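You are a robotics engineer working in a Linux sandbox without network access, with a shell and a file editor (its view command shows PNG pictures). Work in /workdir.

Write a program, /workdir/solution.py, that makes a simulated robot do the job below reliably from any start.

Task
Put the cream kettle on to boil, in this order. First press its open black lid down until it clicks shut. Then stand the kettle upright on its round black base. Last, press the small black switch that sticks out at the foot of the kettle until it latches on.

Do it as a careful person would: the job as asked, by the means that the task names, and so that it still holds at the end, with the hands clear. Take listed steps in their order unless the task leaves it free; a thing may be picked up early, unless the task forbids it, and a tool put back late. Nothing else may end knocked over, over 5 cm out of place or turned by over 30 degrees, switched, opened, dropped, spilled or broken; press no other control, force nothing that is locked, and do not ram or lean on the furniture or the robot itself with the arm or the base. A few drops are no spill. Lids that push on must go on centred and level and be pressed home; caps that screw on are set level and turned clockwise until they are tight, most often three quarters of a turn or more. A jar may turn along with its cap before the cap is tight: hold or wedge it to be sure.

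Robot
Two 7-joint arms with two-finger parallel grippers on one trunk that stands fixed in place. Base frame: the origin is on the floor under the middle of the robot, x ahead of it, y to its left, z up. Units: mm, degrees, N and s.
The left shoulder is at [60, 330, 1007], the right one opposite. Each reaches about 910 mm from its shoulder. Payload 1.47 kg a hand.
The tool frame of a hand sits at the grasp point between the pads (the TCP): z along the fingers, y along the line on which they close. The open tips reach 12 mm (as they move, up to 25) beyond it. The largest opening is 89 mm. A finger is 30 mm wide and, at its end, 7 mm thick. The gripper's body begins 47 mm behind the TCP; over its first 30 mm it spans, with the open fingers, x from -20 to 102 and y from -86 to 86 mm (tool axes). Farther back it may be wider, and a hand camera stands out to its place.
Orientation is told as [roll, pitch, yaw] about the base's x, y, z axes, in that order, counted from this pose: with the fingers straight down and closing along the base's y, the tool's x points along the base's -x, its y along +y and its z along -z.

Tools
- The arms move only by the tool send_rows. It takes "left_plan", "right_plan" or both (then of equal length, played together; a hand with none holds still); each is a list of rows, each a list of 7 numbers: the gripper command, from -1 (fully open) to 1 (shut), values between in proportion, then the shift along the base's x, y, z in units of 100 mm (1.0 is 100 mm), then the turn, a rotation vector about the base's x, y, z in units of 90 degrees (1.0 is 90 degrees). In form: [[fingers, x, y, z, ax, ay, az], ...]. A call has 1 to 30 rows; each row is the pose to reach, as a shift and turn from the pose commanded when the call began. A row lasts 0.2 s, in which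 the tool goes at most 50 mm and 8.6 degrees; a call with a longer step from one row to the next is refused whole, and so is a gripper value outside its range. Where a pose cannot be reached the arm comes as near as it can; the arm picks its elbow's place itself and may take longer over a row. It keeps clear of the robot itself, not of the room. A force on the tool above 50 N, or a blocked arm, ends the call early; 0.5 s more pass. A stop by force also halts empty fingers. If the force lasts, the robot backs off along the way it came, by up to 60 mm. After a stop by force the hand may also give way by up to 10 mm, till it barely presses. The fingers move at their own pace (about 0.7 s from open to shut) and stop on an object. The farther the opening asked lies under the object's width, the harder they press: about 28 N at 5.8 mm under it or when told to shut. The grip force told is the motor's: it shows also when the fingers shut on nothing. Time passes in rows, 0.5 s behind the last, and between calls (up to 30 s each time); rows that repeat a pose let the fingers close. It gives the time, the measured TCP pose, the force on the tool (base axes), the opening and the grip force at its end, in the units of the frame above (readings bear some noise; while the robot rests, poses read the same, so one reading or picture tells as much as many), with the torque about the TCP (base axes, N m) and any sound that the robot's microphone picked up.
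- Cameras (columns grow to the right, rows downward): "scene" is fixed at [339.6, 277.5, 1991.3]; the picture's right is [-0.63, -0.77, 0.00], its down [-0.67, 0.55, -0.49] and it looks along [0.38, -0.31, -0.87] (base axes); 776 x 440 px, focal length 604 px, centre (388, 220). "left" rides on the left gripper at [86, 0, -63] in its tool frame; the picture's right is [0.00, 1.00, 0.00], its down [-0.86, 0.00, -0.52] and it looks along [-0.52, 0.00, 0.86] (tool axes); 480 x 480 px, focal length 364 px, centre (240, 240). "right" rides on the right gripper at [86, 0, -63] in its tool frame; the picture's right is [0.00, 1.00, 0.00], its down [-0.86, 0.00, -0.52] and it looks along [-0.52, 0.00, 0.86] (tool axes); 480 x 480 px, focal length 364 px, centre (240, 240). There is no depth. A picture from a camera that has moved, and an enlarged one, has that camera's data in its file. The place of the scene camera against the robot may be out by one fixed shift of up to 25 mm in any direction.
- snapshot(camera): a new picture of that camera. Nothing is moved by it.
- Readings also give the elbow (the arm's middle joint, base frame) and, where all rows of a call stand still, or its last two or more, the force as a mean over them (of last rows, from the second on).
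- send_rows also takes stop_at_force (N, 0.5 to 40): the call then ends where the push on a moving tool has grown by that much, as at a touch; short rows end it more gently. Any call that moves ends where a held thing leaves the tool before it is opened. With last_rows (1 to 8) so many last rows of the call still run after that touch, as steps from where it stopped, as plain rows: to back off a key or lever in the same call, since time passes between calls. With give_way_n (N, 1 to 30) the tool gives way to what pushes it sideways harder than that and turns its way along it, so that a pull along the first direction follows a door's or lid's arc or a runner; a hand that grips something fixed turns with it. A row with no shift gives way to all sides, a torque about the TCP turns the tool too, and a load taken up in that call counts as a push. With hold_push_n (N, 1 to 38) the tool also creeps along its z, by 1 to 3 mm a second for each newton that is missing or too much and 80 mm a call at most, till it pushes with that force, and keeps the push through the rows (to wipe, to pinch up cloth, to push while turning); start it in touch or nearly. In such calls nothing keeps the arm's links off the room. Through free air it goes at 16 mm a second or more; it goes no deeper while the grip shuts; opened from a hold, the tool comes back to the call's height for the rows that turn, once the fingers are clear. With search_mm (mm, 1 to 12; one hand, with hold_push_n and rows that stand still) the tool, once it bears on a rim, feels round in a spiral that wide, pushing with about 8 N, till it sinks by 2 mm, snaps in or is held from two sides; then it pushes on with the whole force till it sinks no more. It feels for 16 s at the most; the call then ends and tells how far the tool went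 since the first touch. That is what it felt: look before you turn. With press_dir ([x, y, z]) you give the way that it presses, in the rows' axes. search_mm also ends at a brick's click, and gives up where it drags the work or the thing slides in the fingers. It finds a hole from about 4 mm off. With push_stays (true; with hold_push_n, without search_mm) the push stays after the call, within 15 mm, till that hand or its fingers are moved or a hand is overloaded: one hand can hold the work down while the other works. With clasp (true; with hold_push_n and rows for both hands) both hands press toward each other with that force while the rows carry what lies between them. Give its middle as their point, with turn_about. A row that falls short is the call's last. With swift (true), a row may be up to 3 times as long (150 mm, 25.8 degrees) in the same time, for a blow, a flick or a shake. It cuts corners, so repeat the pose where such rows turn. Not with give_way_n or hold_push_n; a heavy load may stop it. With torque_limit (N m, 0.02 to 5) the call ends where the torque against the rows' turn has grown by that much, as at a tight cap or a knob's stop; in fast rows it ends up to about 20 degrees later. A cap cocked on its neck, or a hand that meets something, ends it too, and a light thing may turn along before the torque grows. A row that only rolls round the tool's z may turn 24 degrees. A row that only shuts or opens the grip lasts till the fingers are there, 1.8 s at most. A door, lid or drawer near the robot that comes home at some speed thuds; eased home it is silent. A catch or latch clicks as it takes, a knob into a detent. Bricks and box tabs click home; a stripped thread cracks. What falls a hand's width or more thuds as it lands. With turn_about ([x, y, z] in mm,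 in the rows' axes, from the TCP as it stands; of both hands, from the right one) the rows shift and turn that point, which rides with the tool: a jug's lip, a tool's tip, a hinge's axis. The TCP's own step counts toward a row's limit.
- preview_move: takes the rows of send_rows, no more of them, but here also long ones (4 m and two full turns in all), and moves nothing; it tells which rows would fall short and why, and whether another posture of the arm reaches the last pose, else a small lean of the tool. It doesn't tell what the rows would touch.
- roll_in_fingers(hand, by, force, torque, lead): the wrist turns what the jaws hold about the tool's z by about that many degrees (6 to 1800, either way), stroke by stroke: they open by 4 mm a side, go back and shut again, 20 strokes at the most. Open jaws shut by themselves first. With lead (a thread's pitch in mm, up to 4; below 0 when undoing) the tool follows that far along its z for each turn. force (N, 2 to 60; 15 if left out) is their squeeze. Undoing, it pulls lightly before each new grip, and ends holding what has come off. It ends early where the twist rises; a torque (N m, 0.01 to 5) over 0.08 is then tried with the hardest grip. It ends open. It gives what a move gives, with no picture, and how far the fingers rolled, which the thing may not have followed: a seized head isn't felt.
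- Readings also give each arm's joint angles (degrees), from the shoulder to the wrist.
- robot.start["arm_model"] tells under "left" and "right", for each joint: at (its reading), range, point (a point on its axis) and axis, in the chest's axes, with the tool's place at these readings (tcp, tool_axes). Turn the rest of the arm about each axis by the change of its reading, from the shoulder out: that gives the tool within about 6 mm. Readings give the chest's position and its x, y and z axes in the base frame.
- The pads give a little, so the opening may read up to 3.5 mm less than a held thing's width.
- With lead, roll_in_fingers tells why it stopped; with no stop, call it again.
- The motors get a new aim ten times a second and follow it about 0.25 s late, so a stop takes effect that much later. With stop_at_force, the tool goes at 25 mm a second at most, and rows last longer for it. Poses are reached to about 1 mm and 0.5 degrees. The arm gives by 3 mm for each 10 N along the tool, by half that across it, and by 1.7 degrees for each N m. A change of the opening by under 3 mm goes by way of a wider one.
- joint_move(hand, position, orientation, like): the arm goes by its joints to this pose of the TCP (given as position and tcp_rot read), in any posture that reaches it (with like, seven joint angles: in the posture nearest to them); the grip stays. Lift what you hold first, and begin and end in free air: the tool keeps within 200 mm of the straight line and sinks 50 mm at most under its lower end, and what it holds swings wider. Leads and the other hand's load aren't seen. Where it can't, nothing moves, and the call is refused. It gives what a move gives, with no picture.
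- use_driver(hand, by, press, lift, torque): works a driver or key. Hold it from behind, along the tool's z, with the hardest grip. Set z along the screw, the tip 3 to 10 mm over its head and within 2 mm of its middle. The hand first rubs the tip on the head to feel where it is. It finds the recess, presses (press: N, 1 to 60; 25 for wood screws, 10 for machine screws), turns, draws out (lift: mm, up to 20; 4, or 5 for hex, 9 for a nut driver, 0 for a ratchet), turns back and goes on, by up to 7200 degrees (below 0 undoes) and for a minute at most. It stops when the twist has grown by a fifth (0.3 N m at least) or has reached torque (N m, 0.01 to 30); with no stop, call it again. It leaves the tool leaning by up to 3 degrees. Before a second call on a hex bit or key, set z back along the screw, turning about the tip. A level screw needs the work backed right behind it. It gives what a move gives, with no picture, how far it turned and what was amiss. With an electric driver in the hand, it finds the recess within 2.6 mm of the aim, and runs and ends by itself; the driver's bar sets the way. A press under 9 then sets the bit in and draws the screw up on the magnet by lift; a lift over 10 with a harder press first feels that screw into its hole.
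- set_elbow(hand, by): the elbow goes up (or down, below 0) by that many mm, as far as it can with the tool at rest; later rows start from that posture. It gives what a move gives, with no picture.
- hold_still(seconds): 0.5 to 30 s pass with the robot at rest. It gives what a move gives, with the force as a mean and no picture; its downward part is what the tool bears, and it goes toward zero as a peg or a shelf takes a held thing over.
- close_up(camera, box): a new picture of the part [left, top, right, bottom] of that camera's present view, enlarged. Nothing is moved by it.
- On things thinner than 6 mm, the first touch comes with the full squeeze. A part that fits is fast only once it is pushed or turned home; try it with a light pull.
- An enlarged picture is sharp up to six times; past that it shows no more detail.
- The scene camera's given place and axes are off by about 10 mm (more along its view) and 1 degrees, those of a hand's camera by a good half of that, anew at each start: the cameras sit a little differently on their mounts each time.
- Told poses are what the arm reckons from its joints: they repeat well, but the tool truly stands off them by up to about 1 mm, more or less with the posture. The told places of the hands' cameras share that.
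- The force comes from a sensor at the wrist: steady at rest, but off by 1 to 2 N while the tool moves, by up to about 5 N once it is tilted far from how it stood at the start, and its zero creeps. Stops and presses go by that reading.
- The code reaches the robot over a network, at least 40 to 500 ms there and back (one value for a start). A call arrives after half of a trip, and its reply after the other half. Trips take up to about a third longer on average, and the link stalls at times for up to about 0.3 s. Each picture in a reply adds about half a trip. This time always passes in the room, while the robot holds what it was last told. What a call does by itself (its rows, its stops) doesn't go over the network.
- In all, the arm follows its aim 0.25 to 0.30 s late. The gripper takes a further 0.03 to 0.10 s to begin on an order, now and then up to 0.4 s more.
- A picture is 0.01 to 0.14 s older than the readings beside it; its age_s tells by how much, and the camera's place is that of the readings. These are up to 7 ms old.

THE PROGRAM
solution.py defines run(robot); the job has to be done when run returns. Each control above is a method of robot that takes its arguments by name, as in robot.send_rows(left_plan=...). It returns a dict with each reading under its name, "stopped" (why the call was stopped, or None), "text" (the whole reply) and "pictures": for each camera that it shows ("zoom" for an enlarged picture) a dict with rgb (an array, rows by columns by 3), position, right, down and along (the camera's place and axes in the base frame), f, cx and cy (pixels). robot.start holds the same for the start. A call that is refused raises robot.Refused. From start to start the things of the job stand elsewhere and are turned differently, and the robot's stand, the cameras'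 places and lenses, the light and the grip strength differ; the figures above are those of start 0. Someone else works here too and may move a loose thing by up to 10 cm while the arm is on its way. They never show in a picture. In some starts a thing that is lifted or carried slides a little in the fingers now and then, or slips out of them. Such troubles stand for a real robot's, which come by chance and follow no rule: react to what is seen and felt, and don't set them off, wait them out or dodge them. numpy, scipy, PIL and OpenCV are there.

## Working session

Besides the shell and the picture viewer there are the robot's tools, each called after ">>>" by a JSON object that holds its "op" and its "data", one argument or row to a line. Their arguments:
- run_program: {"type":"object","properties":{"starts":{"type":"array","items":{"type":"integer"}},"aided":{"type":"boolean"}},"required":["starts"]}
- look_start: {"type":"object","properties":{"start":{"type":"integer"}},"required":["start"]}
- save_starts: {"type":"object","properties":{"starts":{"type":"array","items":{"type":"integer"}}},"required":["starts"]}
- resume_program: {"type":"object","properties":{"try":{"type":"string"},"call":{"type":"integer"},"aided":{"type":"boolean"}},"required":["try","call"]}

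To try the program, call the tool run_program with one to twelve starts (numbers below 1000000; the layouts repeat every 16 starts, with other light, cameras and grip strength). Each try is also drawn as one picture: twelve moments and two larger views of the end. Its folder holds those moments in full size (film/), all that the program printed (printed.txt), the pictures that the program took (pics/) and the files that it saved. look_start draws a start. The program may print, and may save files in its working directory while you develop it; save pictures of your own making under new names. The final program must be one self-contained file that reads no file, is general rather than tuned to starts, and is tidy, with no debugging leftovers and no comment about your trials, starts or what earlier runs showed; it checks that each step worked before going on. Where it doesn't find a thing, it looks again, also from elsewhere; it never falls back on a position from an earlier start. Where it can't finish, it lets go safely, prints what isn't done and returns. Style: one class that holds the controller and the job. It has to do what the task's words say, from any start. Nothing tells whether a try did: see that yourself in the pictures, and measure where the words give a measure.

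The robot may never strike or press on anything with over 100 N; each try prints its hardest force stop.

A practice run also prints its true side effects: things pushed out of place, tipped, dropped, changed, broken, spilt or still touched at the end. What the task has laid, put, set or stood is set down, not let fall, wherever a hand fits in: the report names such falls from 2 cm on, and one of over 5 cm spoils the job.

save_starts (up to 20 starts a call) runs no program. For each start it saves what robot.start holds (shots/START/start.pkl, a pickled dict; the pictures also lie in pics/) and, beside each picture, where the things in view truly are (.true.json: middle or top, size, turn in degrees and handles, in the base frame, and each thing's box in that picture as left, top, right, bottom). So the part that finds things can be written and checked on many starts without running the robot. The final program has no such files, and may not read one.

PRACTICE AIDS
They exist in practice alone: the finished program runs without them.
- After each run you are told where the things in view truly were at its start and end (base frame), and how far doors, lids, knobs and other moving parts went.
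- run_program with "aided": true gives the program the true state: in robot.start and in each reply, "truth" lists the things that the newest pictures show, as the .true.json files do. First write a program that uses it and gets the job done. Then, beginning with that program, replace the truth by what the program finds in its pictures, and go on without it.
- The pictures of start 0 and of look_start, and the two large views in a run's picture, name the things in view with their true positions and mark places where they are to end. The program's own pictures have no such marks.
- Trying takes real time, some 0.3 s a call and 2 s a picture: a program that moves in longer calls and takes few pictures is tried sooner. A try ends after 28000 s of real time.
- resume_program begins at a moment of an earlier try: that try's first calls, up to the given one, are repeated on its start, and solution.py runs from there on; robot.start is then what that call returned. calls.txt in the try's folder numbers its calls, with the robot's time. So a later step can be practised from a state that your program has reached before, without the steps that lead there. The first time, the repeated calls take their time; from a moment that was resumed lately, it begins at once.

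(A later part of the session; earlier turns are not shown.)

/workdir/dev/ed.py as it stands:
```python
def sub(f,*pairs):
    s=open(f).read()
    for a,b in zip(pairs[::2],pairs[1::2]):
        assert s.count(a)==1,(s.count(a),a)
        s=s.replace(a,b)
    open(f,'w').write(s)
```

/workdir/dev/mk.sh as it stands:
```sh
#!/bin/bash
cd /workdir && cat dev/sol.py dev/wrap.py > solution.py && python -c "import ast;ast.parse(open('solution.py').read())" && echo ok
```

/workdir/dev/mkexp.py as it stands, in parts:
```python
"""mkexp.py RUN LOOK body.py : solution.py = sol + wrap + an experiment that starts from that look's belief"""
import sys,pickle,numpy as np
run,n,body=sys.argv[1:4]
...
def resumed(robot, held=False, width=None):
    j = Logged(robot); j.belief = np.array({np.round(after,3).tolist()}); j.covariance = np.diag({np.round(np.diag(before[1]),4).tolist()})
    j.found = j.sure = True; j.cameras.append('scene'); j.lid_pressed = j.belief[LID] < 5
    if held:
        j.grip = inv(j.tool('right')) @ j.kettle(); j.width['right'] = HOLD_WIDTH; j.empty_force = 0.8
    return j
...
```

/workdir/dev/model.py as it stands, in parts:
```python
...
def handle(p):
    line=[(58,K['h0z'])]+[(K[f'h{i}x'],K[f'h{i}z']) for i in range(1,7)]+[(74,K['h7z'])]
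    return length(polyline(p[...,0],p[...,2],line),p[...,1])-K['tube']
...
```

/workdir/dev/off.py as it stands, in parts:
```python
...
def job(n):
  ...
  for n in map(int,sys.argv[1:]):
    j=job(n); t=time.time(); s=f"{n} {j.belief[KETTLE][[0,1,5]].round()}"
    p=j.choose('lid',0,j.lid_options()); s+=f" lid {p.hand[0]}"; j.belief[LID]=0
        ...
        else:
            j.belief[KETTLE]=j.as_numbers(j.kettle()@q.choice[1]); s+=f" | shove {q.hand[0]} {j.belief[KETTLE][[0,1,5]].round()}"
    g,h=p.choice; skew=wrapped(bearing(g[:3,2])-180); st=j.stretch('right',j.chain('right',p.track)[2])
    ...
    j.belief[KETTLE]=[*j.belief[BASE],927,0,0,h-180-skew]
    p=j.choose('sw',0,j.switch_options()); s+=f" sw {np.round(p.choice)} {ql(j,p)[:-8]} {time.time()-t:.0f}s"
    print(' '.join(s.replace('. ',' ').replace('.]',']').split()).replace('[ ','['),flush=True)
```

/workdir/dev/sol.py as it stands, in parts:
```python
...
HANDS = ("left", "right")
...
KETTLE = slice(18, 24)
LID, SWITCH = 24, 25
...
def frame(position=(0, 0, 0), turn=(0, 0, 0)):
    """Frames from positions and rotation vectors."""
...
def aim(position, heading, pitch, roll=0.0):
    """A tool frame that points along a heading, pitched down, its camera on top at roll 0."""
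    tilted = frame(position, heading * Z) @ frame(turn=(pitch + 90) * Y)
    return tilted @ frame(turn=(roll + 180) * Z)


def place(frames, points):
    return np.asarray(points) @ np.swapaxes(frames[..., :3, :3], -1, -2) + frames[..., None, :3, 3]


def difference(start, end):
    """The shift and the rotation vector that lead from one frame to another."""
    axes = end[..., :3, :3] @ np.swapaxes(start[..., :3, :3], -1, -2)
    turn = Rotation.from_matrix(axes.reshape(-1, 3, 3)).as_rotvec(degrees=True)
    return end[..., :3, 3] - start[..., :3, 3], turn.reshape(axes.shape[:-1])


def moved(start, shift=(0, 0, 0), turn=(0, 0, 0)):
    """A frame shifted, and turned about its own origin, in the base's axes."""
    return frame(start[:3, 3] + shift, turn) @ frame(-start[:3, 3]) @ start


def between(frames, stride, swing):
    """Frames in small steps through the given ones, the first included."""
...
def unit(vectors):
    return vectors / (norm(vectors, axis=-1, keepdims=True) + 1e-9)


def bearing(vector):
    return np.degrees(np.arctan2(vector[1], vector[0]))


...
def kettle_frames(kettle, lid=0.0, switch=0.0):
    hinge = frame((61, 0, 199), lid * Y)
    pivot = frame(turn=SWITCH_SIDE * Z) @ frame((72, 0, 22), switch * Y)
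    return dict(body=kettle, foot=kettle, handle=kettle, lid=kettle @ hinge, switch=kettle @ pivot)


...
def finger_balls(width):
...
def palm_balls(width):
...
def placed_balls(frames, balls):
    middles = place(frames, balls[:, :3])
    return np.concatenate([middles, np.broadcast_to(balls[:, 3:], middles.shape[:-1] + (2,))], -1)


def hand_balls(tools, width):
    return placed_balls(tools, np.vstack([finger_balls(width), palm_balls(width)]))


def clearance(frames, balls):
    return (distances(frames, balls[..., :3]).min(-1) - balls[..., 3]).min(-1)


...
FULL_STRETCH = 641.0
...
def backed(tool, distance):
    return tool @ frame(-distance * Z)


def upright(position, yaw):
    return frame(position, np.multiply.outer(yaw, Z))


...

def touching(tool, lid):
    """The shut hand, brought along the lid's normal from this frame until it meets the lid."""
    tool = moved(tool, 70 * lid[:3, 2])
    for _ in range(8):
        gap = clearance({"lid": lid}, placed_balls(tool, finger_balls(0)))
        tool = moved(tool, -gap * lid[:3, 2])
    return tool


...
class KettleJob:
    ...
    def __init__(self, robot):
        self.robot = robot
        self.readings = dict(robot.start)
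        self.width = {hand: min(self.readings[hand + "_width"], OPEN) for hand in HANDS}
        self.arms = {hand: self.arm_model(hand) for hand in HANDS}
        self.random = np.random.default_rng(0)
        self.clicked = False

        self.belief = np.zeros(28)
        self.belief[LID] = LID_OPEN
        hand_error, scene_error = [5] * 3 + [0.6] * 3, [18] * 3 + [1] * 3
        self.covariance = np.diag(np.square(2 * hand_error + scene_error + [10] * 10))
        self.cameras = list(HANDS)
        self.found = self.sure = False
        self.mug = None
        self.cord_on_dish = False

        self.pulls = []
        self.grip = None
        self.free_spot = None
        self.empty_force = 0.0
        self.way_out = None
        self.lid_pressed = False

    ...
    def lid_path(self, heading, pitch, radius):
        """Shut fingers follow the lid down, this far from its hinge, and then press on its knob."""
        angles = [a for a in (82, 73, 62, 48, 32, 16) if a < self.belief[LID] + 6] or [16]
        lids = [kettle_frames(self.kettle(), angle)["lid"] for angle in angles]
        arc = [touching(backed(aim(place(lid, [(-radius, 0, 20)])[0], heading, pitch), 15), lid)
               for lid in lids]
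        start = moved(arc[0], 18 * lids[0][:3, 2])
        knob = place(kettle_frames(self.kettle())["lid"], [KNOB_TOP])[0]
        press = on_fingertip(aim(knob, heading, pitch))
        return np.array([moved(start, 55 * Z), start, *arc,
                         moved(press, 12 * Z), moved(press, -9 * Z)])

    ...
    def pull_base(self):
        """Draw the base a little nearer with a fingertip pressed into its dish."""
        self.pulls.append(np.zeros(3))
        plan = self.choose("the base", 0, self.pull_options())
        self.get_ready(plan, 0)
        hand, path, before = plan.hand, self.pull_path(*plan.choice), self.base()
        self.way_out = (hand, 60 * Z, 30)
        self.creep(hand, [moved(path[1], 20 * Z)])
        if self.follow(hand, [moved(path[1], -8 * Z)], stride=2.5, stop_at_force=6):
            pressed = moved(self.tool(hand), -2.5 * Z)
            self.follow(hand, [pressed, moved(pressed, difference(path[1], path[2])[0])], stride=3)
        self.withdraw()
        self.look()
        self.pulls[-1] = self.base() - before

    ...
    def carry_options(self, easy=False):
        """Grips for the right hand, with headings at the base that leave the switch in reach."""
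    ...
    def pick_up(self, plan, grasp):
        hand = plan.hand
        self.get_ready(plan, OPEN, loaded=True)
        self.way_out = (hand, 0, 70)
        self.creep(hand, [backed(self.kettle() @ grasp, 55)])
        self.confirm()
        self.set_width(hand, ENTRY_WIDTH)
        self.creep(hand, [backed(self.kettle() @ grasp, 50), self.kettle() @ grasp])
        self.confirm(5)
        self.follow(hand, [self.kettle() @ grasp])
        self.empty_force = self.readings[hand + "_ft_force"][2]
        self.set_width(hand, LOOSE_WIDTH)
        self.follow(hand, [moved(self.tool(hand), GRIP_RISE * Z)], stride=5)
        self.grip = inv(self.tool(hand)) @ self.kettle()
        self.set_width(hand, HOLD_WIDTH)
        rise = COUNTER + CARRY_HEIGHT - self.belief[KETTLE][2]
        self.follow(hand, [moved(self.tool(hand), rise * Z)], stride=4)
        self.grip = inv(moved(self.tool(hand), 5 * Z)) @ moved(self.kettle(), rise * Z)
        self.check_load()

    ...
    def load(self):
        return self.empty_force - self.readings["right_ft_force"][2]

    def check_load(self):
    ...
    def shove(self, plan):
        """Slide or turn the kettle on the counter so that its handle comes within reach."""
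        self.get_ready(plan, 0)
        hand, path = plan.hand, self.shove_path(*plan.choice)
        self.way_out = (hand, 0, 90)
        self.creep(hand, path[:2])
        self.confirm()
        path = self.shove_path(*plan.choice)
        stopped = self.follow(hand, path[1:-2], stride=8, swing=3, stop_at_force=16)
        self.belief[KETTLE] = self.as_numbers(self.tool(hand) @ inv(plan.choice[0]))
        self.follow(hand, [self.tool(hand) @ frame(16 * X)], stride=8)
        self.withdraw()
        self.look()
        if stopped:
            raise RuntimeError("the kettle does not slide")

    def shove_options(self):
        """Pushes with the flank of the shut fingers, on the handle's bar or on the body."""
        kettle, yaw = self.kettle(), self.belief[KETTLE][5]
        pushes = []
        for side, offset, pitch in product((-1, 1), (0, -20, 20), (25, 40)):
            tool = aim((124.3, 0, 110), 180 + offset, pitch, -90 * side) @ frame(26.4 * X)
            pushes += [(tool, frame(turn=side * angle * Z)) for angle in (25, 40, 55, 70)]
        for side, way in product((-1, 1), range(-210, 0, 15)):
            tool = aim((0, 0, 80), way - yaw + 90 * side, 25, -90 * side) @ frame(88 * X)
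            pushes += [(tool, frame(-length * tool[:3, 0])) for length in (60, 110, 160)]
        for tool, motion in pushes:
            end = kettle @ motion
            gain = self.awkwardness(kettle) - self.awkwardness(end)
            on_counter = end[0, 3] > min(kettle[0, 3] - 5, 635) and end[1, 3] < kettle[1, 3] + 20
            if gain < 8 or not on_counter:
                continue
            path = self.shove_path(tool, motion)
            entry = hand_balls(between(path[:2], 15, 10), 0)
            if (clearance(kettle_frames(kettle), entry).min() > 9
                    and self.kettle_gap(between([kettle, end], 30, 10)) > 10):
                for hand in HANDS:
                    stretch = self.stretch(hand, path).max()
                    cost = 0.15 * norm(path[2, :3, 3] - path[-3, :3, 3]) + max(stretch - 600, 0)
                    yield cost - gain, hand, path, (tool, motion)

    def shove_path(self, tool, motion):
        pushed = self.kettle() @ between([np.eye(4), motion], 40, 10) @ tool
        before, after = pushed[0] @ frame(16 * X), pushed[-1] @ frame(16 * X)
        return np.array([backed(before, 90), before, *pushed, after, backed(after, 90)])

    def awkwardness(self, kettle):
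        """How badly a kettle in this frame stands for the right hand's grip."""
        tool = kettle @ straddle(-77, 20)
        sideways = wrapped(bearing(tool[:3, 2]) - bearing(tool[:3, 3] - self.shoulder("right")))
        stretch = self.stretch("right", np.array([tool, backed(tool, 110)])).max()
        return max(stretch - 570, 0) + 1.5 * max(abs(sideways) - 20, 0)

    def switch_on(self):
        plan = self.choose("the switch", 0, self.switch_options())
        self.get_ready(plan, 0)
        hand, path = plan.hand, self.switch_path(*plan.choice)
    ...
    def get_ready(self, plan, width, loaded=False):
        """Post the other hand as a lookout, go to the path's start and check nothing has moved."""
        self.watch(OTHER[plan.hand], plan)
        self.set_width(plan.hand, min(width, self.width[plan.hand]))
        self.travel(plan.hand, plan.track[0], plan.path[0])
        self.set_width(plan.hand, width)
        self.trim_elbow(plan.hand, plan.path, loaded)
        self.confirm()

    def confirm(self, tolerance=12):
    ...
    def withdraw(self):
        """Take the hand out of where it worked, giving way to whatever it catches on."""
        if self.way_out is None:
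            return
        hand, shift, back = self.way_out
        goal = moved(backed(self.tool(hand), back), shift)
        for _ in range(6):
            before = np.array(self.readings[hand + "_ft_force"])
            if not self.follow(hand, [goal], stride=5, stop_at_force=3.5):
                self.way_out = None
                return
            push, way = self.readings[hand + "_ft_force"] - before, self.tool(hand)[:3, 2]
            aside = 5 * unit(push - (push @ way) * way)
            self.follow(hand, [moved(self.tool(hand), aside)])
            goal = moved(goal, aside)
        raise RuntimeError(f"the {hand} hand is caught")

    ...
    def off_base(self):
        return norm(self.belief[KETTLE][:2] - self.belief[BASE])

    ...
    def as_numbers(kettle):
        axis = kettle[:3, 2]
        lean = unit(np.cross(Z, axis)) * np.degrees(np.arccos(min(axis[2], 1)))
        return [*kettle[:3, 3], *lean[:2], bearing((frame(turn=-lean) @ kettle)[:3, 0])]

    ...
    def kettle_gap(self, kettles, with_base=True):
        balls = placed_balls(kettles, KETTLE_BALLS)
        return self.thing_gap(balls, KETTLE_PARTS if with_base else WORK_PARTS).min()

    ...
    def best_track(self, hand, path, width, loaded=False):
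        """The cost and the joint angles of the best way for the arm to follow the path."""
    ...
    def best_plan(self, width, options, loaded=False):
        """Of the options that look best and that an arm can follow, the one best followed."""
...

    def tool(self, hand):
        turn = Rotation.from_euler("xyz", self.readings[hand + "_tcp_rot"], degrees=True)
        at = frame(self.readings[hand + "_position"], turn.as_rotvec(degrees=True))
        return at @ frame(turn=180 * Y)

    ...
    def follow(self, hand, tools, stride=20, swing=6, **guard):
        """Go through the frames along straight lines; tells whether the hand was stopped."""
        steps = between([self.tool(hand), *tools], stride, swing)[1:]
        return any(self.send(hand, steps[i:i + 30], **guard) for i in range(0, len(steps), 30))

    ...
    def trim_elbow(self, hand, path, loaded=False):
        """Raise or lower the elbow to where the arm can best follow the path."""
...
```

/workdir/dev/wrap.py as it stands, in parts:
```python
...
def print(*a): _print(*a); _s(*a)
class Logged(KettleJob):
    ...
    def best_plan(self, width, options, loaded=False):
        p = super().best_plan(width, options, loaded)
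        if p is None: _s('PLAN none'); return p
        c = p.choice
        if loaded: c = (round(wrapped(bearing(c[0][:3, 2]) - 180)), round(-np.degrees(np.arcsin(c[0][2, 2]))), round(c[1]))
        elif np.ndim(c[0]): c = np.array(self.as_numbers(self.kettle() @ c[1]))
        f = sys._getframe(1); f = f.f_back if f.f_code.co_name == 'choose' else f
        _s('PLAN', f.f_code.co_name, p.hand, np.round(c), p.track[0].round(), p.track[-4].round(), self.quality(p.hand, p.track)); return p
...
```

View /workdir/runs/036_start12107/film.png

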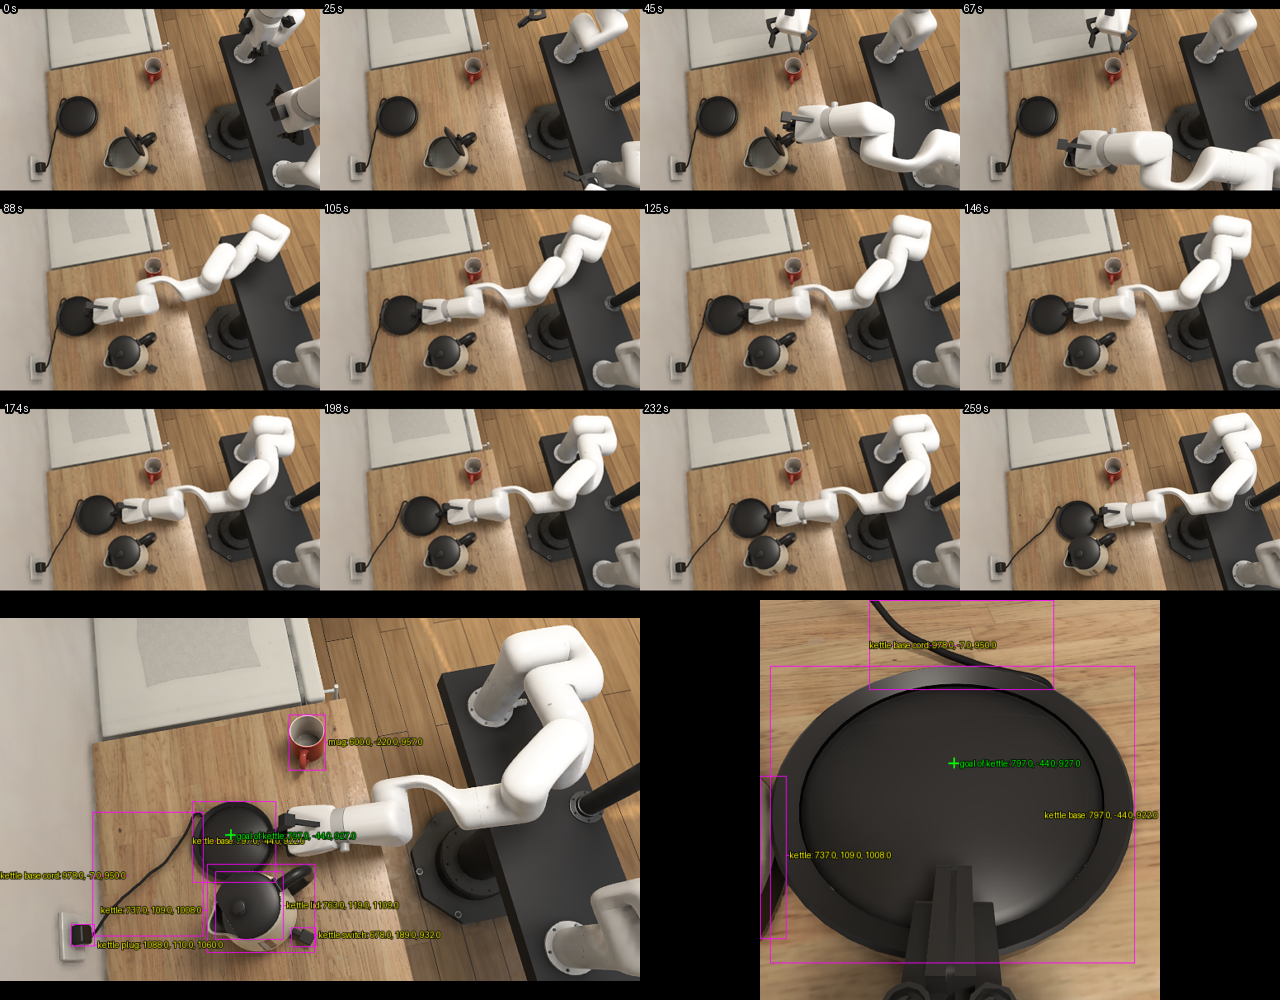

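```bash
cd /workdir/dev && cp sol.py old/sol_v4.py && cat > p3.py <<'E'
from ed import sub
F='sol.py'
sub(F,'''            self.follow(hand, [pressed, moved(pressed, difference(path[1], path[2])[0])], stride=3)
''','''            pulled = moved(pressed, difference(path[1], path[2])[0])
            self.follow(hand, [pressed, pulled, pulled, moved(pulled, 15 * Z)], stride=3)
''')
sub(F,'''        self.empty_force = 0.0
''','''        self.free_force = {hand: np.zeros(3) for hand in HANDS}
''')
sub(F,'''        self.empty_force = self.readings[hand + "_ft_force"][2]
''','''        self.free_force[hand] += self.force(hand)
''')
sub(F,'''        return self.empty_force - self.readings["right_ft_force"][2]
''','''        return -self.force("right")[2]
''')
sub(F,'''        self.trim_elbow(plan.hand, plan.path, loaded)
''','''        self.trim_elbow(plan.hand, plan.path, loaded)
        self.free_force[plan.hand] += self.force(plan.hand)
''')
sub(F,'''            before = np.array(self.readings[hand + "_ft_force"])
''','',
'''            push, way = self.readings[hand + "_ft_force"] - before, self.tool(hand)[:3, 2]
            aside = 5 * unit(push - (push @ way) * way)
            self.follow(hand, [moved(self.tool(hand), aside)])
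            goal = moved(goal, aside)
''','''            push, way = self.force(hand), self.tool(hand)[:3, 2]
            if norm(push) > 2:
                aside = 5 * unit(push - (push @ way) * way)
                self.follow(hand, [moved(self.tool(hand), aside)])
                goal = moved(goal, aside)
''')
sub(F,'''    def tool(self, hand):
''','''    def force(self, hand):
        """The force on the tool, counted from what was last read in free air."""
        return self.readings[hand + "_ft_force"] - self.free_force[hand]

    def tool(self, hand):
''')
sub(F,'''def touching(tool, lid):
    """The shut hand, brought along the lid's normal from this frame until it meets the lid."""
    tool = moved(tool, 70 * lid[:3, 2])
    for _ in range(8):
        gap = clearance({"lid": lid}, placed_balls(tool, finger_balls(0)))
        tool = moved(tool, -gap * lid[:3, 2])
    return tool
''','''def touching(tool, frames, side):
    """The shut hand, brought toward this frame from one side until its fingers meet a solid."""
    tool = moved(tool, 70 * side)
    for _ in range(8):
        tool = moved(tool, -clearance(frames, placed_balls(tool, finger_balls(0))) * side)
    return tool
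''')
sub(F,'''        arc = [touching(backed(aim(place(lid, [(-radius, 0, 20)])[0], heading, pitch), 15), lid)
               for lid in lids]
''','''        arc = [touching(backed(aim(place(lid, [(-radius, 0, 20)])[0], heading, pitch), 15),
                        {"lid": lid}, lid[:3, 2]) for lid in lids]
''')
sub(F,'''        self.follow(hand, [self.tool(hand) @ frame(16 * X)], stride=8)
''','''        self.follow(hand, [moved(self.tool(hand), difference(path[-3], path[-2])[0])], stride=8)
''')
a=open(F).read(); i=a.index('    def shove_options(self):'); k=a.index('    def awkwardness(')
a=a[:i]+'''    def shove_options(self):
        """Pushes with the shut fingers, which turn the kettle by its handle or slide its body."""
        kettle, yaw = self.kettle(), self.belief[KETTLE][5]
        for side in (-1, 1):
            turns = [frame(turn=-side * angle * Z) for angle in (25, 40, 55, 70)]
            yield from self.pushes(self.handle_contacts(side), side * Y, turns)
        for way in range(-210, 0, 15):
            outward = -upright((0, 0, 0), way - yaw)[:3, 0]
            tools = [moved(aim(80 * Z, way - yaw + 90 * side, 25, -90 * side), 88 * outward)
                     for side in (-1, 1)]
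            yield from self.pushes(tools, outward, [frame(-n * outward) for n in (60, 110, 160)])

    def handle_contacts(self, side):
        """Tool frames, in the kettle's frame, with the fingers against one side of the handle."""
        for spot, heading, pitch, roll in product(((124.3, 0, 110), (117, 0, 163)),
                                                  range(0, 360, 20), (25, 40, 55), (0, -90, 90)):
            tool = backed(aim(spot, heading, pitch, roll), 6)
            head_on, now = -side * tool[1, 2], self.kettle() @ tool
            if (-0.4 < head_on and (roll or head_on < 0.5)
                    and min(self.stretch(hand, now) for hand in HANDS) < FULL_STRETCH):
                yield touching(tool, {"handle": np.eye(4)}, side * Y)

    def pushes(self, tools, outward, motions):
        """The options that these contacts and motions of the kettle, all in its frame, make."""
        kettle, gains = self.kettle(), []
        for motion in motions:
            end = kettle @ motion
            gain = self.awkwardness(kettle) - self.awkwardness(end)
            on_counter = end[0, 3] > min(kettle[0, 3] - 5, 625) and end[1, 3] < kettle[1, 3] + 20
            if gain > 8 and on_counter and self.kettle_gap(between([kettle, end], 30, 10)) > 10:
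                gains.append((gain, motion))
        for tool in tools if gains else ():
            entry = between(self.shove_path(tool, outward, np.eye(4))[:2], 15, 10)
            if (clearance(kettle_frames(kettle), hand_balls(entry, 0)).min() > 9 and
                    clearance(kettle_frames(np.eye(4)), placed_balls(tool, palm_balls(0))) > 6):
                for (gain, motion), hand in product(gains, HANDS):
                    path = self.shove_path(tool, outward, motion)
                    stretch = self.stretch(hand, path).max()
                    cost = (0.15 * norm(path[2, :3, 3] - path[-3, :3, 3]) + max(stretch - 580, 0)
                            + 0.2 * tool[2, 3] + 15 * abs(tool[:3, 2] @ outward) - gain)
                    if stretch < FULL_STRETCH:
                        yield cost, hand, path, (tool, outward, motion)

    def shove_path(self, tool, outward, motion):
        kettles = self.kettle() @ between([np.eye(4), motion], 40, 10)
        before, after = kettles[[0, -1]] @ moved(tool, 16 * outward)
        return np.array([backed(before, 90), before, *(kettles @ tool), after, backed(after, 90)])

'''+a[k:]
open(F,'w').write(a)
sub('wrap.py','self.kettle() @ c[1]','self.kettle() @ c[2]')
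sub('off.py','j.kettle()@q.choice[1]','j.kettle()@q.choice[2]')
sub('mkexp.py',"j.empty_force = 0.8","j.free_force['right'] += (0, 0, 0.8)")
E
python p3.py && cat > mc.py <<'E'
"""mc.py seed n: random kettle poses, ideal shoves with a trailing handle"""
from off import *
def desc(q):
    t=q.choice[0]; return f"{q.hand[0]}"+(f"(z{t[2,3]:.0f} h{bearing(t[:3,2]):.0f} p{-np.degrees(np.arcsin(t[2,2])):.0f})" if norm(q.choice[2][:3,3])<1 else '')
def sim(j):
    s=f"{j.belief[KETTLE][[0,1,5]].round()}"; j.belief[LID]=0
    for i in range(6):
        p=j.best_plan(80,j.carry_options(True),True)
        q=None if p else j.best_plan(0,j.shove_options())
        if not q:
            if p: return s+' OK'
            return s+(' HARD' if j.best_plan(80,j.carry_options(),True) else ' FAIL')
        m=q.choice[2]; j.belief[KETTLE]=j.as_numbers(j.kettle()@m)
        j.belief[KETTLE][5]+=0.1*norm(m[:3,3])*np.sin(np.radians(bearing(-m[:3,3])))
        s+=f" {desc(q)} {j.belief[KETTLE][[0,1,5]].round()}"
    return s+' LOOP'
def show(s): print(' '.join(s.replace('. ',' ').replace('.]',']').split()).replace('[ ','['),flush=True)
if sys.argv[1]=='L':
    for n in map(int,sys.argv[2:]): t=time.time(); show(f'{n} '+sim(job(n))+f' {time.time()-t:.0f}s')
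else:
  r=np.random.default_rng(int(sys.argv[1]))
  for i in range(int(sys.argv[2])):
    n=r.choice([0,1,2,3,4,5,6,8,9,10,12,14]); j=job(n); a=r.uniform(0,6.28); j.belief[KETTLE][:2]+=r.uniform(40,100)*np.array([np.cos(a),np.sin(a)]); j.belief[KETTLE][5]+=r.uniform(-25,25)
    j.belief[KETTLE][0]=max(j.belief[KETTLE][0],590)
    if j.off_base()<200: continue
    t=time.time(); show(f'{n} '+sim(j)+f' {time.time()-t:.0f}s')
E
(python mc.py L 4 14 3 5 6 7 > /tmp/a.txt 2>&1 & python mc.py 1 14 > /tmp/b.txt 2>&1; wait; cat /tmp/a.txt /tmp/b.txt)
```

```text
4 [760 250 -26] l [647 137 -11] l(z167 h-40 p40) [647 137 -36] OK 3s
14 [649 228 -28] l [634 170 -22] l [634 110 -17] r [634 50 -11] l(z167 h-40 p40) [634 50 -36] OK 4s
3 [739 99 174] r(z114 h180 p40) [739 99 -116] OK 3s
5 [661 -45 172] r(z114 h180 p40) [661 -45 -118] OK 2s
6 [738 233 -160] l(z115 h120 p55) [738 233 -90] OK 3s
7 [790 120 -144] r(z114 h140 p40) [790 120 -89] OK 3s
5 [707 -60 194] OK 1s
6 [713 293 -144] l(z115 h120 p55) [713 293 -89] OK 2s
3 [700 86 187] r(z114 h180 p40) [700 86 -103] OK 3s
4 [702 236 -12] l [650 206 -8] l(z167 h-40 p40) [650 206 -33] OK 3s
1 [629 247 -135] OK 1s
3 [755 152 187] r(z114 h180 p40) [755 152 -103] OK 3s
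0 [605 174 -31] OK 1s
3 [728 27 163] r(z114 h180 p40) [728 27 -127] OK 3s
9 [835 135 -140] r(z114 h140 p40) [835 135 -100] OK 3s
1 [613 173 -124] OK 2s
10 [791 180 -123] OK 1s
14 [722 258 -10] l [626 203 -3] l(z167 h-40 p40) [626 203 -28] OK 3s
2 [719 99 -135] OK 1s
8 [590 113 -77] OK 1s
```

```bash
cd /workdir/dev && cat > p4.py <<'E'
from ed import sub
F='sol.py'
sub(F,'''            end = kettle @ motion
            gain''','''            trailing = -0.1 * motion[1, 3]  # the handle's weight makes it lag behind in a slide
            end = kettle @ motion @ frame(turn=trailing * Z)
            gain''')
sub('mc.py',"p{-np.degrees(np.arcsin(t[2,2])):.0f})","p{-np.degrees(np.arcsin(t[2,2])):.0f} r{t[2,1]:.0f})")
E
python p4.py; (python mc.py L 4 14 3 5 6 7 > /tmp/a.txt 2>&1 & python mc.py 2 60 > /tmp/b.txt 2>&1; wait; cat /tmp/a.txt; grep -c OK /tmp/b.txt; grep -v OK /tmp/b.txt;  grep -E "^(4|14) " /tmp/b.txt); ./mk.sh
```

```text
4 [760 250 -26] l [682 172 -16] l [630 142 -11] l(z167 h-40 p40 r1) [630 142 -36] OK 4s
14 [649 228 -28] HARD 2s
3 [739 99 174] r(z114 h180 p40 r1) [739 99 -116] OK 4s
5 [661 -45 172] r(z114 h180 p40 r1) [661 -45 -118] OK 3s
6 [738 233 -160] l(z115 h120 p55 r0) [738 233 -90] OK 4s
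7 [790 120 -144] r(z114 h140 p40 r0) [790 120 -89] OK 3s
55
4 [673 285 -20] l [631 243 -15] FAIL 2s
0 [737 192 -30] l [642 137 -20] HARD 2s
4 [742 289 -32] l [664 211 -21] FAIL 1s
14 [627 304 -5] l(z167 h-40 p40 r1) [627 304 -30] FAIL 1s
4 [783 176 -37] l [705 99 -26] l [663 56 -20] HARD 3s
14 [590 155 -19] OK 1s
4 [673 285 -20] l [631 243 -15] FAIL 2s
4 [742 289 -32] l [664 211 -21] FAIL 1s
14 [655 184 -44] OK 1s
4 [818 285 -22] l [788 233 -16] l [758 181 -10] l [663 126 -3] l(z167 h-40 p40 r1) [663 126 -28] OK 4s
4 [754 305 -30] l [676 227 -19] l [633 185 -14] l(z167 h-40 p40 r1) [633 185 -39] OK 2s
14 [627 304 -5] l(z167 h-40 p40 r1) [627 304 -30] FAIL 1s
4 [783 176 -37] l [705 99 -26] l [663 56 -20] HARD 3s
ok
```

```bash
cd /workdir/dev && cat > t.py <<'E'
from off import *
j=job(int(sys.argv[1])); j.belief[LID]=0
for yaw in (-10,-25,-40,-55,-70):
    s=f'yaw {yaw}:'
    for x in (610,650,700,760):
        s+=f' | x{x}'
        for y in (60,150,240,310):
            j.belief[KETTLE]=[x,y,910,0,0,yaw]; p=j.best_plan(80,j.carry_options(True),True)
            s+=' %s%-3.0f'%('+' if p else '-',j.awkwardness(j.kettle()))
    print(s,flush=True)
E
(python t.py 4 > /tmp/a.txt & python t.py 14 > /tmp/b.txt; wait; cat /tmp/a.txt /tmp/b.txt)
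```

```text
yaw -10: | x610 +126 -144 -173 -202 | x650 -167 -183 -211 -239 | x700 -218 -233 -258 -285 | x760 -279 -293 -316 -341
yaw -25: | x610 +46  +58  -89  -121 | x650 +80  +97  -127 -156 | x700 -131 -147 -174 -202 | x760 -192 -206 -231 -257
yaw -40: | x610 +25  +16  +14  +48  | x650 +27  +18  +50  -83  | x700 +48  +66  -96  -127 | x760 -108 -125 -152 -181
yaw -55: | x610 +4   +0   +0   +6   | x650 +6   +0   +0   +37  | x700 +8   +0   +38  -77  | x760 +31  +52  -89  -126
yaw -70: | x610 +0   +0   +0   +0   | x650 +0   +0   +0   +5   | x700 +0   +0   +3   +44  | x760 +0   +11  -54  -92 
yaw -10: | x610 +126 -143 -172 -202 | x650 -167 -183 -210 -238 | x700 -218 -233 -258 -285 | x760 -279 -292 -316 -340
yaw -25: | x610 +46  +58  -89  -120 | x650 +80  +97  -126 -156 | x700 -131 -147 -173 -201 | x760 -192 -206 -231 -257
yaw -40: | x610 +25  +16  +13  +48  | x650 +27  +18  +50  -82  | x700 +47  +66  -96  -126 | x760 -108 -124 -152 -180
yaw -55: | x610 +4   +0   +0   +6   | x650 +6   +0   +0   +37  | x700 +8   +0   +38  -77  | x760 +31  +52  -89  -126
yaw -70: | x610 +0   +0   +0   +0   | x650 +0   +0   +0   +5   | x700 +0   +0   +3   +44  | x760 +0   +11  -53  -92 
```

```bash
cd /workdir/dev && cat > t.py <<'E'
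from off import *
j=job(4); j.belief[LID]=0
K=kettle_frames(np.eye(4))
for spot in ((124.3,0,110),(121,0,150),(117,0,163),(110,0,172)):
  s=str(spot)
  for pitch in (25,40,55,70):
    for roll in (0,-90,90,-45,45):
      hs=[]
      for h in range(-120,30,15):
        t=touching(backed(aim(spot,h,pitch,roll),6),{'handle':np.eye(4)},Y)
        e=between([backed(moved(t,16*Y),90),moved(t,16*Y)],15,10)
        if clearance(K,hand_balls(e,0)).min()>9 and clearance(K,placed_balls(t,palm_balls(0)))>6: hs.append(h)
      if hs: s+=f' p{pitch}r{roll}:{hs[0]}..{hs[-1]}'
  print(s)
for k in ((631,243,-15),(664,211,-21),(649,228,-28),(760,250,-26)):
    j.belief[KETTLE]=[*k[:2],910,0,0,k[2]]; o=sorted(j.shove_options(),key=lambda o:o[0])
    print(k,len(o),[(round(c),h[0],round(bearing(ch[2][:3,0])),round(j.stretch(h,p).max()),bool(np.isfinite(j.best_track(h,p,0)[0]))) for c,h,p,ch in o[:6]])
E
python t.py
```

```text
(124.3, 0, 110) p25r0:-120..-75 p25r-90:-120..-60 p25r90:-120..-90 p25r-45:-120..-60 p25r45:-120..-90 p40r0:-120..-75 p40r-90:-120..-60 p40r90:-120..-90 p40r-45:-120..-75 p40r45:-120..-105 p55r0:-120..-90 p55r-45:-120..-90 p55r45:-120..-120 p70r0:-90..-90 p70r-45:-120..-120
(121, 0, 150) p25r0:-120..-75 p25r-90:-120..-60 p25r90:-120..-90 p25r-45:-120..-60 p25r45:-120..-60 p40r0:-120..-75 p40r-90:-120..-60 p40r90:-120..-90 p40r-45:-120..-60 p40r45:-120..-60 p55r0:-120..-75 p55r-90:-120..-45 p55r90:-120..-105 p55r-45:-120..-60 p55r45:-120..-60 p70r0:-120..-90 p70r-90:-120..-30 p70r90:-120..-120 p70r-45:-120..-90 p70r45:-120..-60
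(117, 0, 163) p25r0:-120..-75 p25r-90:-120..-60 p25r90:-120..-90 p25r-45:-120..-60 p25r45:-120..-60 p40r0:-120..-75 p40r-90:-120..-45 p40r90:-120..-90 p40r-45:-120..-60 p40r45:-120..-60 p55r0:-120..-75 p55r-90:-120..-45 p55r90:-120..-90 p55r-45:-120..-45 p55r45:-120..-60 p70r0:-120..-90 p70r-90:-120..-30 p70r90:-120..-30 p70r-45:-120..0 p70r45:-120..-60
(110, 0, 172) p25r0:-120..-75 p25r-90:-120..-60 p25r90:-120..-90 p25r-45:-120..-60 p25r45:-120..-60 p40r0:-120..-75 p40r-90:-120..-45 p40r90:-120..-90 p40r-45:-120..-60 p40r45:-120..-60 p55r0:-120..-75 p55r-90:-120..-45 p55r90:-120..-75 p55r-45:-120..-15 p55r45:-120..-60 p70r0:-120..-30 p70r-90:-120..-30 p70r90:-120..-30 p70r-45:-120..0 p70r45:-120..-60
(631, 243, -15) 0 []
(664, 211, -21) 1 [(14, 'l', 0, 420, True)]
(649, 228, -28) 0 []
(760, 250, -26) 8 [(-17, 'l', 0, 571, True), (-8, 'l', 0, 571, True), (2, 'l', 0, 571, True), (13, 'l', 0, 519, True), (13, 'l', 0, 519, True), (16, 'l', 0, 519, True)]
```

```bash
cd /workdir/dev && cat > p5.py <<'E'
from ed import sub
F='sol.py'
sub(F,'''        for spot, heading, pitch, roll in product(((124.3, 0, 110), (117, 0, 163)),
                                                  range(0, 360, 20), (25, 40, 55), (0, -90, 90)):
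''','''        spots = [((124.3, 0, 110), pitch) for pitch in (25, 40)]
        spots += [((112, 0, 170), pitch) for pitch in (40, 55, 68)]
        for (spot, pitch), heading, roll in product(spots, range(0, 360, 15), range(-90, 91, 45)):
''')
E
python p5.py; (python mc.py L 4 14 3 5 6 7 11 15 > /tmp/a.txt 2>&1 & python mc.py 2 60 > /tmp/b.txt 2>&1; wait; cat /tmp/a.txt; grep -c OK /tmp/b.txt; grep -v OK /tmp/b.txt;  grep -E "^(4|14) " /tmp/b.txt); ./mk.sh
```

```text
4 [760 250 -26] l [682 172 -16] l [630 142 -11] l(z175 h-15 p55 r0) [630 142 -36] OK 4s
14 [649 228 -28] l(z175 h-15 p55 r0) [649 228 -53] OK 2s
3 [739 99 174] r(z114 h180 p40 r0) [739 99 -116] OK 4s
5 [661 -45 172] r(z114 h180 p40 r0) [661 -45 -118] OK 3s
6 [738 233 -160] l(z114 h135 p40 r1) [738 233 -90] OK 3s
7 [790 120 -144] r(z113 h180 p25 r-1) [790 120 -104] OK 3s
11 [766 121 -158] r(z113 h180 p25 r0) [766 121 -103] OK 3s
15 [638 182 -174] r(z114 h180 p40 r0) [638 182 -104] OK 5s
59
4 [783 176 -37] l [705 99 -26] l [663 56 -20] HARD 5s
14 [590 155 -19] OK 2s
4 [673 285 -20] l [631 243 -15] l(z175 h-15 p55 r0) [631 243 -40] OK 4s
4 [742 289 -32] l [664 211 -21] l(z175 h-15 p55 r0) [664 211 -46] OK 4s
14 [655 184 -44] OK 1s
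4 [818 285 -22] l [788 233 -16] l [758 181 -10] l [663 126 -3] l(z175 h-15 p55 r0) [663 126 -43] OK 6s
4 [754 305 -30] l [676 227 -19] l [633 185 -14] l(z175 h-15 p55 r0) [633 185 -39] OK 5s
14 [627 304 -5] l(z175 h-15 p55 r0) [627 304 -45] OK 3s
4 [783 176 -37] l [705 99 -26] l [663 56 -20] HARD 5s
ok
```

>>> {"op": "run_program", "data": {
  "starts": [5044,12107,14014,15007,16003,17014,18005,19004],
  "aided": true
}}

```text
start 5044: the program ran to its end; ended at 274 s after 151 calls; force stops 0; side effects: none; picture: runs/037_start5044/film.png
truly, at the start (base frame, mm): kettle lid middle [808.0, 227.0, 1166.0], turned to 81.8 degrees (shut 0.0, open 82.0); kettle middle [788.0, 236.0, 1008.0], turned -26.0 degrees; kettle base top [942.0, -200.0, 927.0], turned -22.0 degrees; kettle switch middle [767.0, 139.0, 932.0], turned to 0.0 degrees (shut 0.0, open 14.0)
truly, at the end (base frame, mm): kettle lid middle [943.0, -205.0, 1125.0], turned to -0.0 degrees (shut 0.0, open 82.0); kettle middle [927.0, -228.0, 1024.0], turned -125.0 degrees; kettle switch middle [835.0, -193.0, 939.0], turned to 14.0 degrees (shut 0.0, open 14.0); mug middle [600.0, -320.0, 957.0], turned 70.0 degrees; kettle base middle [942.0, -200.0, 921.0], turned -22.0 degrees; top sink unit drawer middle [725.0, -129.0, 778.0], slid to 0.0 (shut 0.0, open 475.0); kettle base cord middle [987.0, -8.0, 935.0]; kettle plug middle [1088.0, 10.0, 1060.0], turned -90.0 degrees
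truly, parts that move: kettle lid turns from 0 (shut) to 82 (open) degrees: 81.8 at the start, -0 to 81.8 on the way, -0 at the end; kettle switch turns from 0 (shut) to 14 (open) degrees: 0 at the start, 0 to 14 on the way, 14 at the end; tap spout turns from 0 (shut) to 60 (open) degrees: 0 at the start, 0 to 0 on the way, 0 at the end; tap lever turns from 0 (shut) to 40 (open) degrees: 0 at the start, 0 to 0 on the way, 0 at the end; top sink unit drawer slides from 0 (shut) to 475 (open) mm: 0 at the start, 0 to 0 on the way, 0 at the end; second sink unit drawer slides from 0 (shut) to 475 (open) mm: 0 at the start, 0 to 0 on the way, 0 at the end
Done: the lid is shut, the kettle is on its base and switched on.

start 12107: the program ran to its end; ended at 291 s after 123 calls; force stops 0; side effects: none; picture: runs/037_start12107/film.png
truly, at the start (base frame, mm): kettle lid middle [717.0, 100.0, 1166.0], turned to 81.8 degrees (shut 0.0, open 82.0); kettle middle [737.0, 109.0, 1008.0], turned -158.0 degrees; kettle base top [967.0, -100.0, 927.0], turned 163.0 degrees; kettle switch middle [678.0, 189.0, 932.0], turned to 0.0 degrees (shut 0.0, open 14.0)
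truly, at the end (base frame, mm): kettle lid middle [947.0, -106.0, 1125.0], turned to -0.0 degrees (shut 0.0, open 82.0); kettle middle [929.0, -127.0, 1024.0], turned -128.0 degrees; kettle switch middle [840.0, -86.0, 938.0], turned to 14.0 degrees (shut 0.0, open 14.0); mug middle [600.0, -220.0, 957.0], turned 70.0 degrees; kettle base middle [948.0, -100.0, 921.0], turned 168.0 degrees; kettle base cord middle [1052.0, -41.0, 948.0]; kettle plug middle [1088.0, 110.0, 1060.0], turned -90.0 degrees
truly, parts that move: kettle lid turns from 0 (shut) to 82 (open) degrees: 81.8 at the start, -0 to 81.8 on the way, -0 at the end; kettle switch turns from 0 (shut) to 14 (open) degrees: 0 at the start, 0 to 14 on the way, 14 at the end
Done: the lid is shut, the kettle is on its base and switched on.

start 14014: the program ran to its end; ended at 61 s after 37 calls; force stops 0; side effects: none; picture: runs/037_start14014/film.png
truly, at the start (base frame, mm): kettle lid middle [696.0, 203.0, 1166.0], turned to 81.8 degrees (shut 0.0, open 82.0); kettle middle [677.0, 213.0, 1008.0], turned -28.0 degrees; kettle base top [903.0, -108.0, 927.0], turned -67.0 degrees; kettle switch middle [652.0, 117.0, 932.0], turned to 0.0 degrees (shut 0.0, open 14.0)
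truly, at the end (base frame, mm): kettle lid middle [696.0, 203.0, 1166.0], turned to 81.8 degrees (shut 0.0, open 82.0); kettle middle [677.0, 213.0, 1008.0], turned -28.0 degrees; kettle base top [903.0, -108.0, 927.0], turned -67.0 degrees; kettle switch middle [652.0, 117.0, 932.0], turned to 0.0 degrees (shut 0.0, open 14.0); mug middle [600.0, -270.0, 957.0], turned 70.0 degrees; kettle plug middle [1088.0, 60.0, 1060.0], turned -90.0 degrees
truly, parts that move: kettle lid turns from 0 (shut) to 82 (open) degrees: 81.8 at the start, 81.8 to 81.8 on the way, 81.8 at the end; kettle switch turns from 0 (shut) to 14 (open) degrees: 0 at the start, 0 to 0 on the way, 0 at the end
Setback: the left hand fell short
Setback while recovering: the left hand fell short
Setback: the left hand fell short
Setback while recovering: the left hand fell short
Setback: the left hand fell short
Setback while recovering: the left hand fell short
Setback: the left hand fell short
Setback while recovering: the left hand fell short
Not done: shutting the lid, standing the kettle on its base, switching it on

start 15007: the program ran to its end; ended at 310 s after 153 calls; force stops 0; side effects: none; picture: runs/037_start15007/film.png
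truly, at the start (base frame, mm): kettle lid middle [585.0, 176.0, 1166.0], turned to 81.8 degrees (shut 0.0, open 82.0); kettle middle [607.0, 179.0, 1008.0], turned -174.0 degrees; kettle base top [967.0, -102.0, 927.0], turned -5.0 degrees; kettle switch middle [572.0, 273.0, 932.0], turned to 0.0 degrees (shut 0.0, open 14.0); mug middle [600.0, -220.0, 957.0], turned 70.0 degrees
truly, at the end (base frame, mm): kettle lid middle [948.0, -110.0, 1125.0], turned to -0.0 degrees (shut 0.0, open 82.0); kettle middle [930.0, -132.0, 1024.0], turned -128.0 degrees; kettle switch middle [841.0, -91.0, 939.0], turned to 14.0 degrees (shut 0.0, open 14.0); mug middle [600.0, -220.0, 957.0], turned 70.0 degrees; kettle base middle [949.0, -106.0, 921.0], turned -5.0 degrees; kettle base cord middle [971.0, 75.0, 940.0]; kettle plug middle [1088.0, 110.0, 1060.0], turned -90.0 degrees
truly, parts that move: kettle lid turns from 0 (shut) to 82 (open) degrees: 81.8 at the start, -0 to 81.8 on the way, -0 at the end; kettle switch turns from 0 (shut) to 14 (open) degrees: 0 at the start, 0 to 14 on the way, 14 at the end; top sink unit drawer slides from 0 (shut) to 475 (open) mm: 0 at the start, 0 to 0 on the way, 0 at the end; second sink unit drawer slides from 0 (shut) to 475 (open) mm: 0 at the start, 0 to 0 on the way, 0 at the end
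Setback: it found no way there; nothing moved
Done: the lid is shut, the kettle is on its base and switched on.

start 16003: the program ran to its end; ended at 212 s after 121 calls; force stops 0; side effects: none; picture: runs/037_start16003/film.png
truly, at the start (base frame, mm): kettle lid middle [686.0, 104.0, 1166.0], turned to 81.8 degrees (shut 0.0, open 82.0); kettle middle [708.0, 102.0, 1008.0], turned 174.0 degrees; kettle base top [886.0, -273.0, 927.0], turned -41.0 degrees; kettle switch middle [694.0, 201.0, 932.0], turned to 0.0 degrees (shut 0.0, open 14.0)
truly, at the end (base frame, mm): kettle lid middle [888.0, -277.0, 1125.0], turned to -0.0 degrees (shut 0.0, open 82.0); kettle middle [878.0, -303.0, 1024.0], turned -110.0 degrees; kettle switch middle [780.0, -292.0, 939.0], turned to 14.0 degrees (shut 0.0, open 14.0); mug middle [650.0, -270.0, 957.0], turned 70.0 degrees; kettle base middle [886.0, -273.0, 921.0], turned -41.0 degrees; napkin middle [879.0, -721.0, 850.0], its own corners [[718.0, -568.0, 851.0], [726.0, -870.0, 851.0], [1030.0, -868.0, 851.0], [1022.0, -566.0, 851.0]], 100% lying open; kettle base cord middle [1004.0, -51.0, 961.0]
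truly, parts that move: kettle lid turns from 0 (shut) to 82 (open) degrees: 81.8 at the start, -0 to 81.8 on the way, -0 at the end; kettle switch turns from 0 (shut) to 14 (open) degrees: 0 at the start, 0 to 14 on the way, 14 at the end; top sink unit drawer slides from 0 (shut) to 475 (open) mm: 0 at the start, 0 to 0 on the way, 0 at the end
Done: the lid is shut, the kettle is on its base and switched on.

start 17014: the program ran to its end; ended at 198 s after 115 calls; force stops 0; side effects: none; picture: runs/037_start17014/film.png
truly, at the start (base frame, mm): kettle lid middle [687.0, 214.0, 1166.0], turned to 81.8 degrees (shut 0.0, open 82.0); kettle middle [708.0, 222.0, 1008.0], turned -160.0 degrees; kettle base top [886.0, -50.0, 927.0], turned 12.0 degrees; kettle switch middle [652.0, 304.0, 932.0], turned to 0.0 degrees (shut 0.0, open 14.0)
truly, at the end (base frame, mm): kettle lid middle [885.0, -53.0, 1125.0], turned to -0.0 degrees (shut 0.0, open 82.0); kettle middle [875.0, -79.0, 1024.0], turned -110.0 degrees; kettle switch middle [777.0, -69.0, 939.0], turned to 14.0 degrees (shut 0.0, open 14.0); mug middle [600.0, -270.0, 957.0], turned 70.0 degrees; kettle base middle [886.0, -50.0, 921.0], turned 12.0 degrees; kettle base cord middle [931.0, 54.0, 958.0]; kettle plug middle [1088.0, 60.0, 1060.0], turned -90.0 degrees
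truly, parts that move: kettle lid turns from 0 (shut) to 82 (open) degrees: 81.8 at the start, -0 to 81.8 on the way, -0 at the end; kettle switch turns from 0 (shut) to 14 (open) degrees: 0 at the start, 0 to 14 on the way, 14 at the end
Done: the lid is shut, the kettle is on its base and switched on.

start 18005: the program ran to its end; ended at 229 s after 116 calls; force stops 0; side effects: none; picture: runs/037_start18005/film.png
truly, at the start (base frame, mm): kettle lid middle [608.0, -39.0, 1166.0], turned to 81.8 degrees (shut 0.0, open 82.0); kettle middle [630.0, -41.0, 1008.0], turned 172.0 degrees; kettle base top [967.0, -152.0, 927.0], turned -54.0 degrees; kettle switch middle [619.0, 58.0, 932.0], turned to 0.0 degrees (shut 0.0, open 14.0)
truly, at the end (base frame, mm): kettle lid middle [964.0, -159.0, 1125.0], turned to -0.0 degrees (shut 0.0, open 82.0); kettle middle [946.0, -180.0, 1024.0], turned -131.0 degrees; kettle switch middle [858.0, -135.0, 939.0], turned to 14.0 degrees (shut 0.0, open 14.0); kettle base middle [967.0, -152.0, 921.0], turned -54.0 degrees; mug middle [600.0, -270.0, 957.0], turned 70.0 degrees; kettle base cord middle [1027.0, 55.0, 935.0]; kettle plug middle [1088.0, 60.0, 1060.0], turned -90.0 degrees
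truly, parts that move: kettle lid turns from 0 (shut) to 82 (open) degrees: 81.8 at the start, -0 to 81.8 on the way, -0 at the end; kettle switch turns from 0 (shut) to 14 (open) degrees: 0 at the start, 0 to 14 on the way, 14 at the end; top sink unit drawer slides from 0 (shut) to 475 (open) mm: 0 at the start, 0 to 0 on the way, 0 at the end
Done: the lid is shut, the kettle is on its base and switched on.

start 19004: the program ran to its end; ended at 180 s after 94 calls; force stops 0; side effects: none; picture: runs/037_start19004/film.png
truly, at the start (base frame, mm): kettle lid middle [656.0, 15.0, 1166.0], turned to 81.8 degrees (shut 0.0, open 82.0); kettle middle [648.0, 35.0, 1008.0], turned -68.0 degrees; kettle base top [967.0, -202.0, 927.0], turned -165.0 degrees; kettle switch middle [567.0, -23.0, 932.0], turned to 0.0 degrees (shut 0.0, open 14.0)
truly, at the end (base frame, mm): kettle lid middle [965.0, -208.0, 1125.0], turned to -0.0 degrees (shut 0.0, open 82.0); kettle middle [945.0, -227.0, 1024.0], turned -136.0 degrees; kettle switch middle [862.0, -174.0, 938.0], turned to 14.0 degrees (shut 0.0, open 14.0); kettle base middle [967.0, -202.0, 921.0], turned -165.0 degrees; mug middle [600.0, -320.0, 957.0], turned 70.0 degrees; top sink unit drawer middle [725.0, -129.0, 778.0], slid to 0.0 (shut 0.0, open 475.0); kettle base cord middle [1083.0, -121.0, 944.0]; kettle plug middle [1088.0, 10.0, 1060.0], turned -90.0 degrees
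truly, parts that move: kettle lid turns from 0 (shut) to 82 (open) degrees: 81.8 at the start, -0 to 81.8 on the way, -0 at the end; kettle switch turns from 0 (shut) to 14 (open) degrees: 0 at the start, 0 to 14 on the way, 14 at the end; top sink unit drawer slides from 0 (shut) to 475 (open) mm: 0 at the start, 0 to 0 on the way, 0 at the end; second sink unit drawer slides from 0 (shut) to 475 (open) mm: 0 at the start, 0 to 0 on the way, 0 at the end
Done: the lid is shut, the kettle is on its base and switched on.
```

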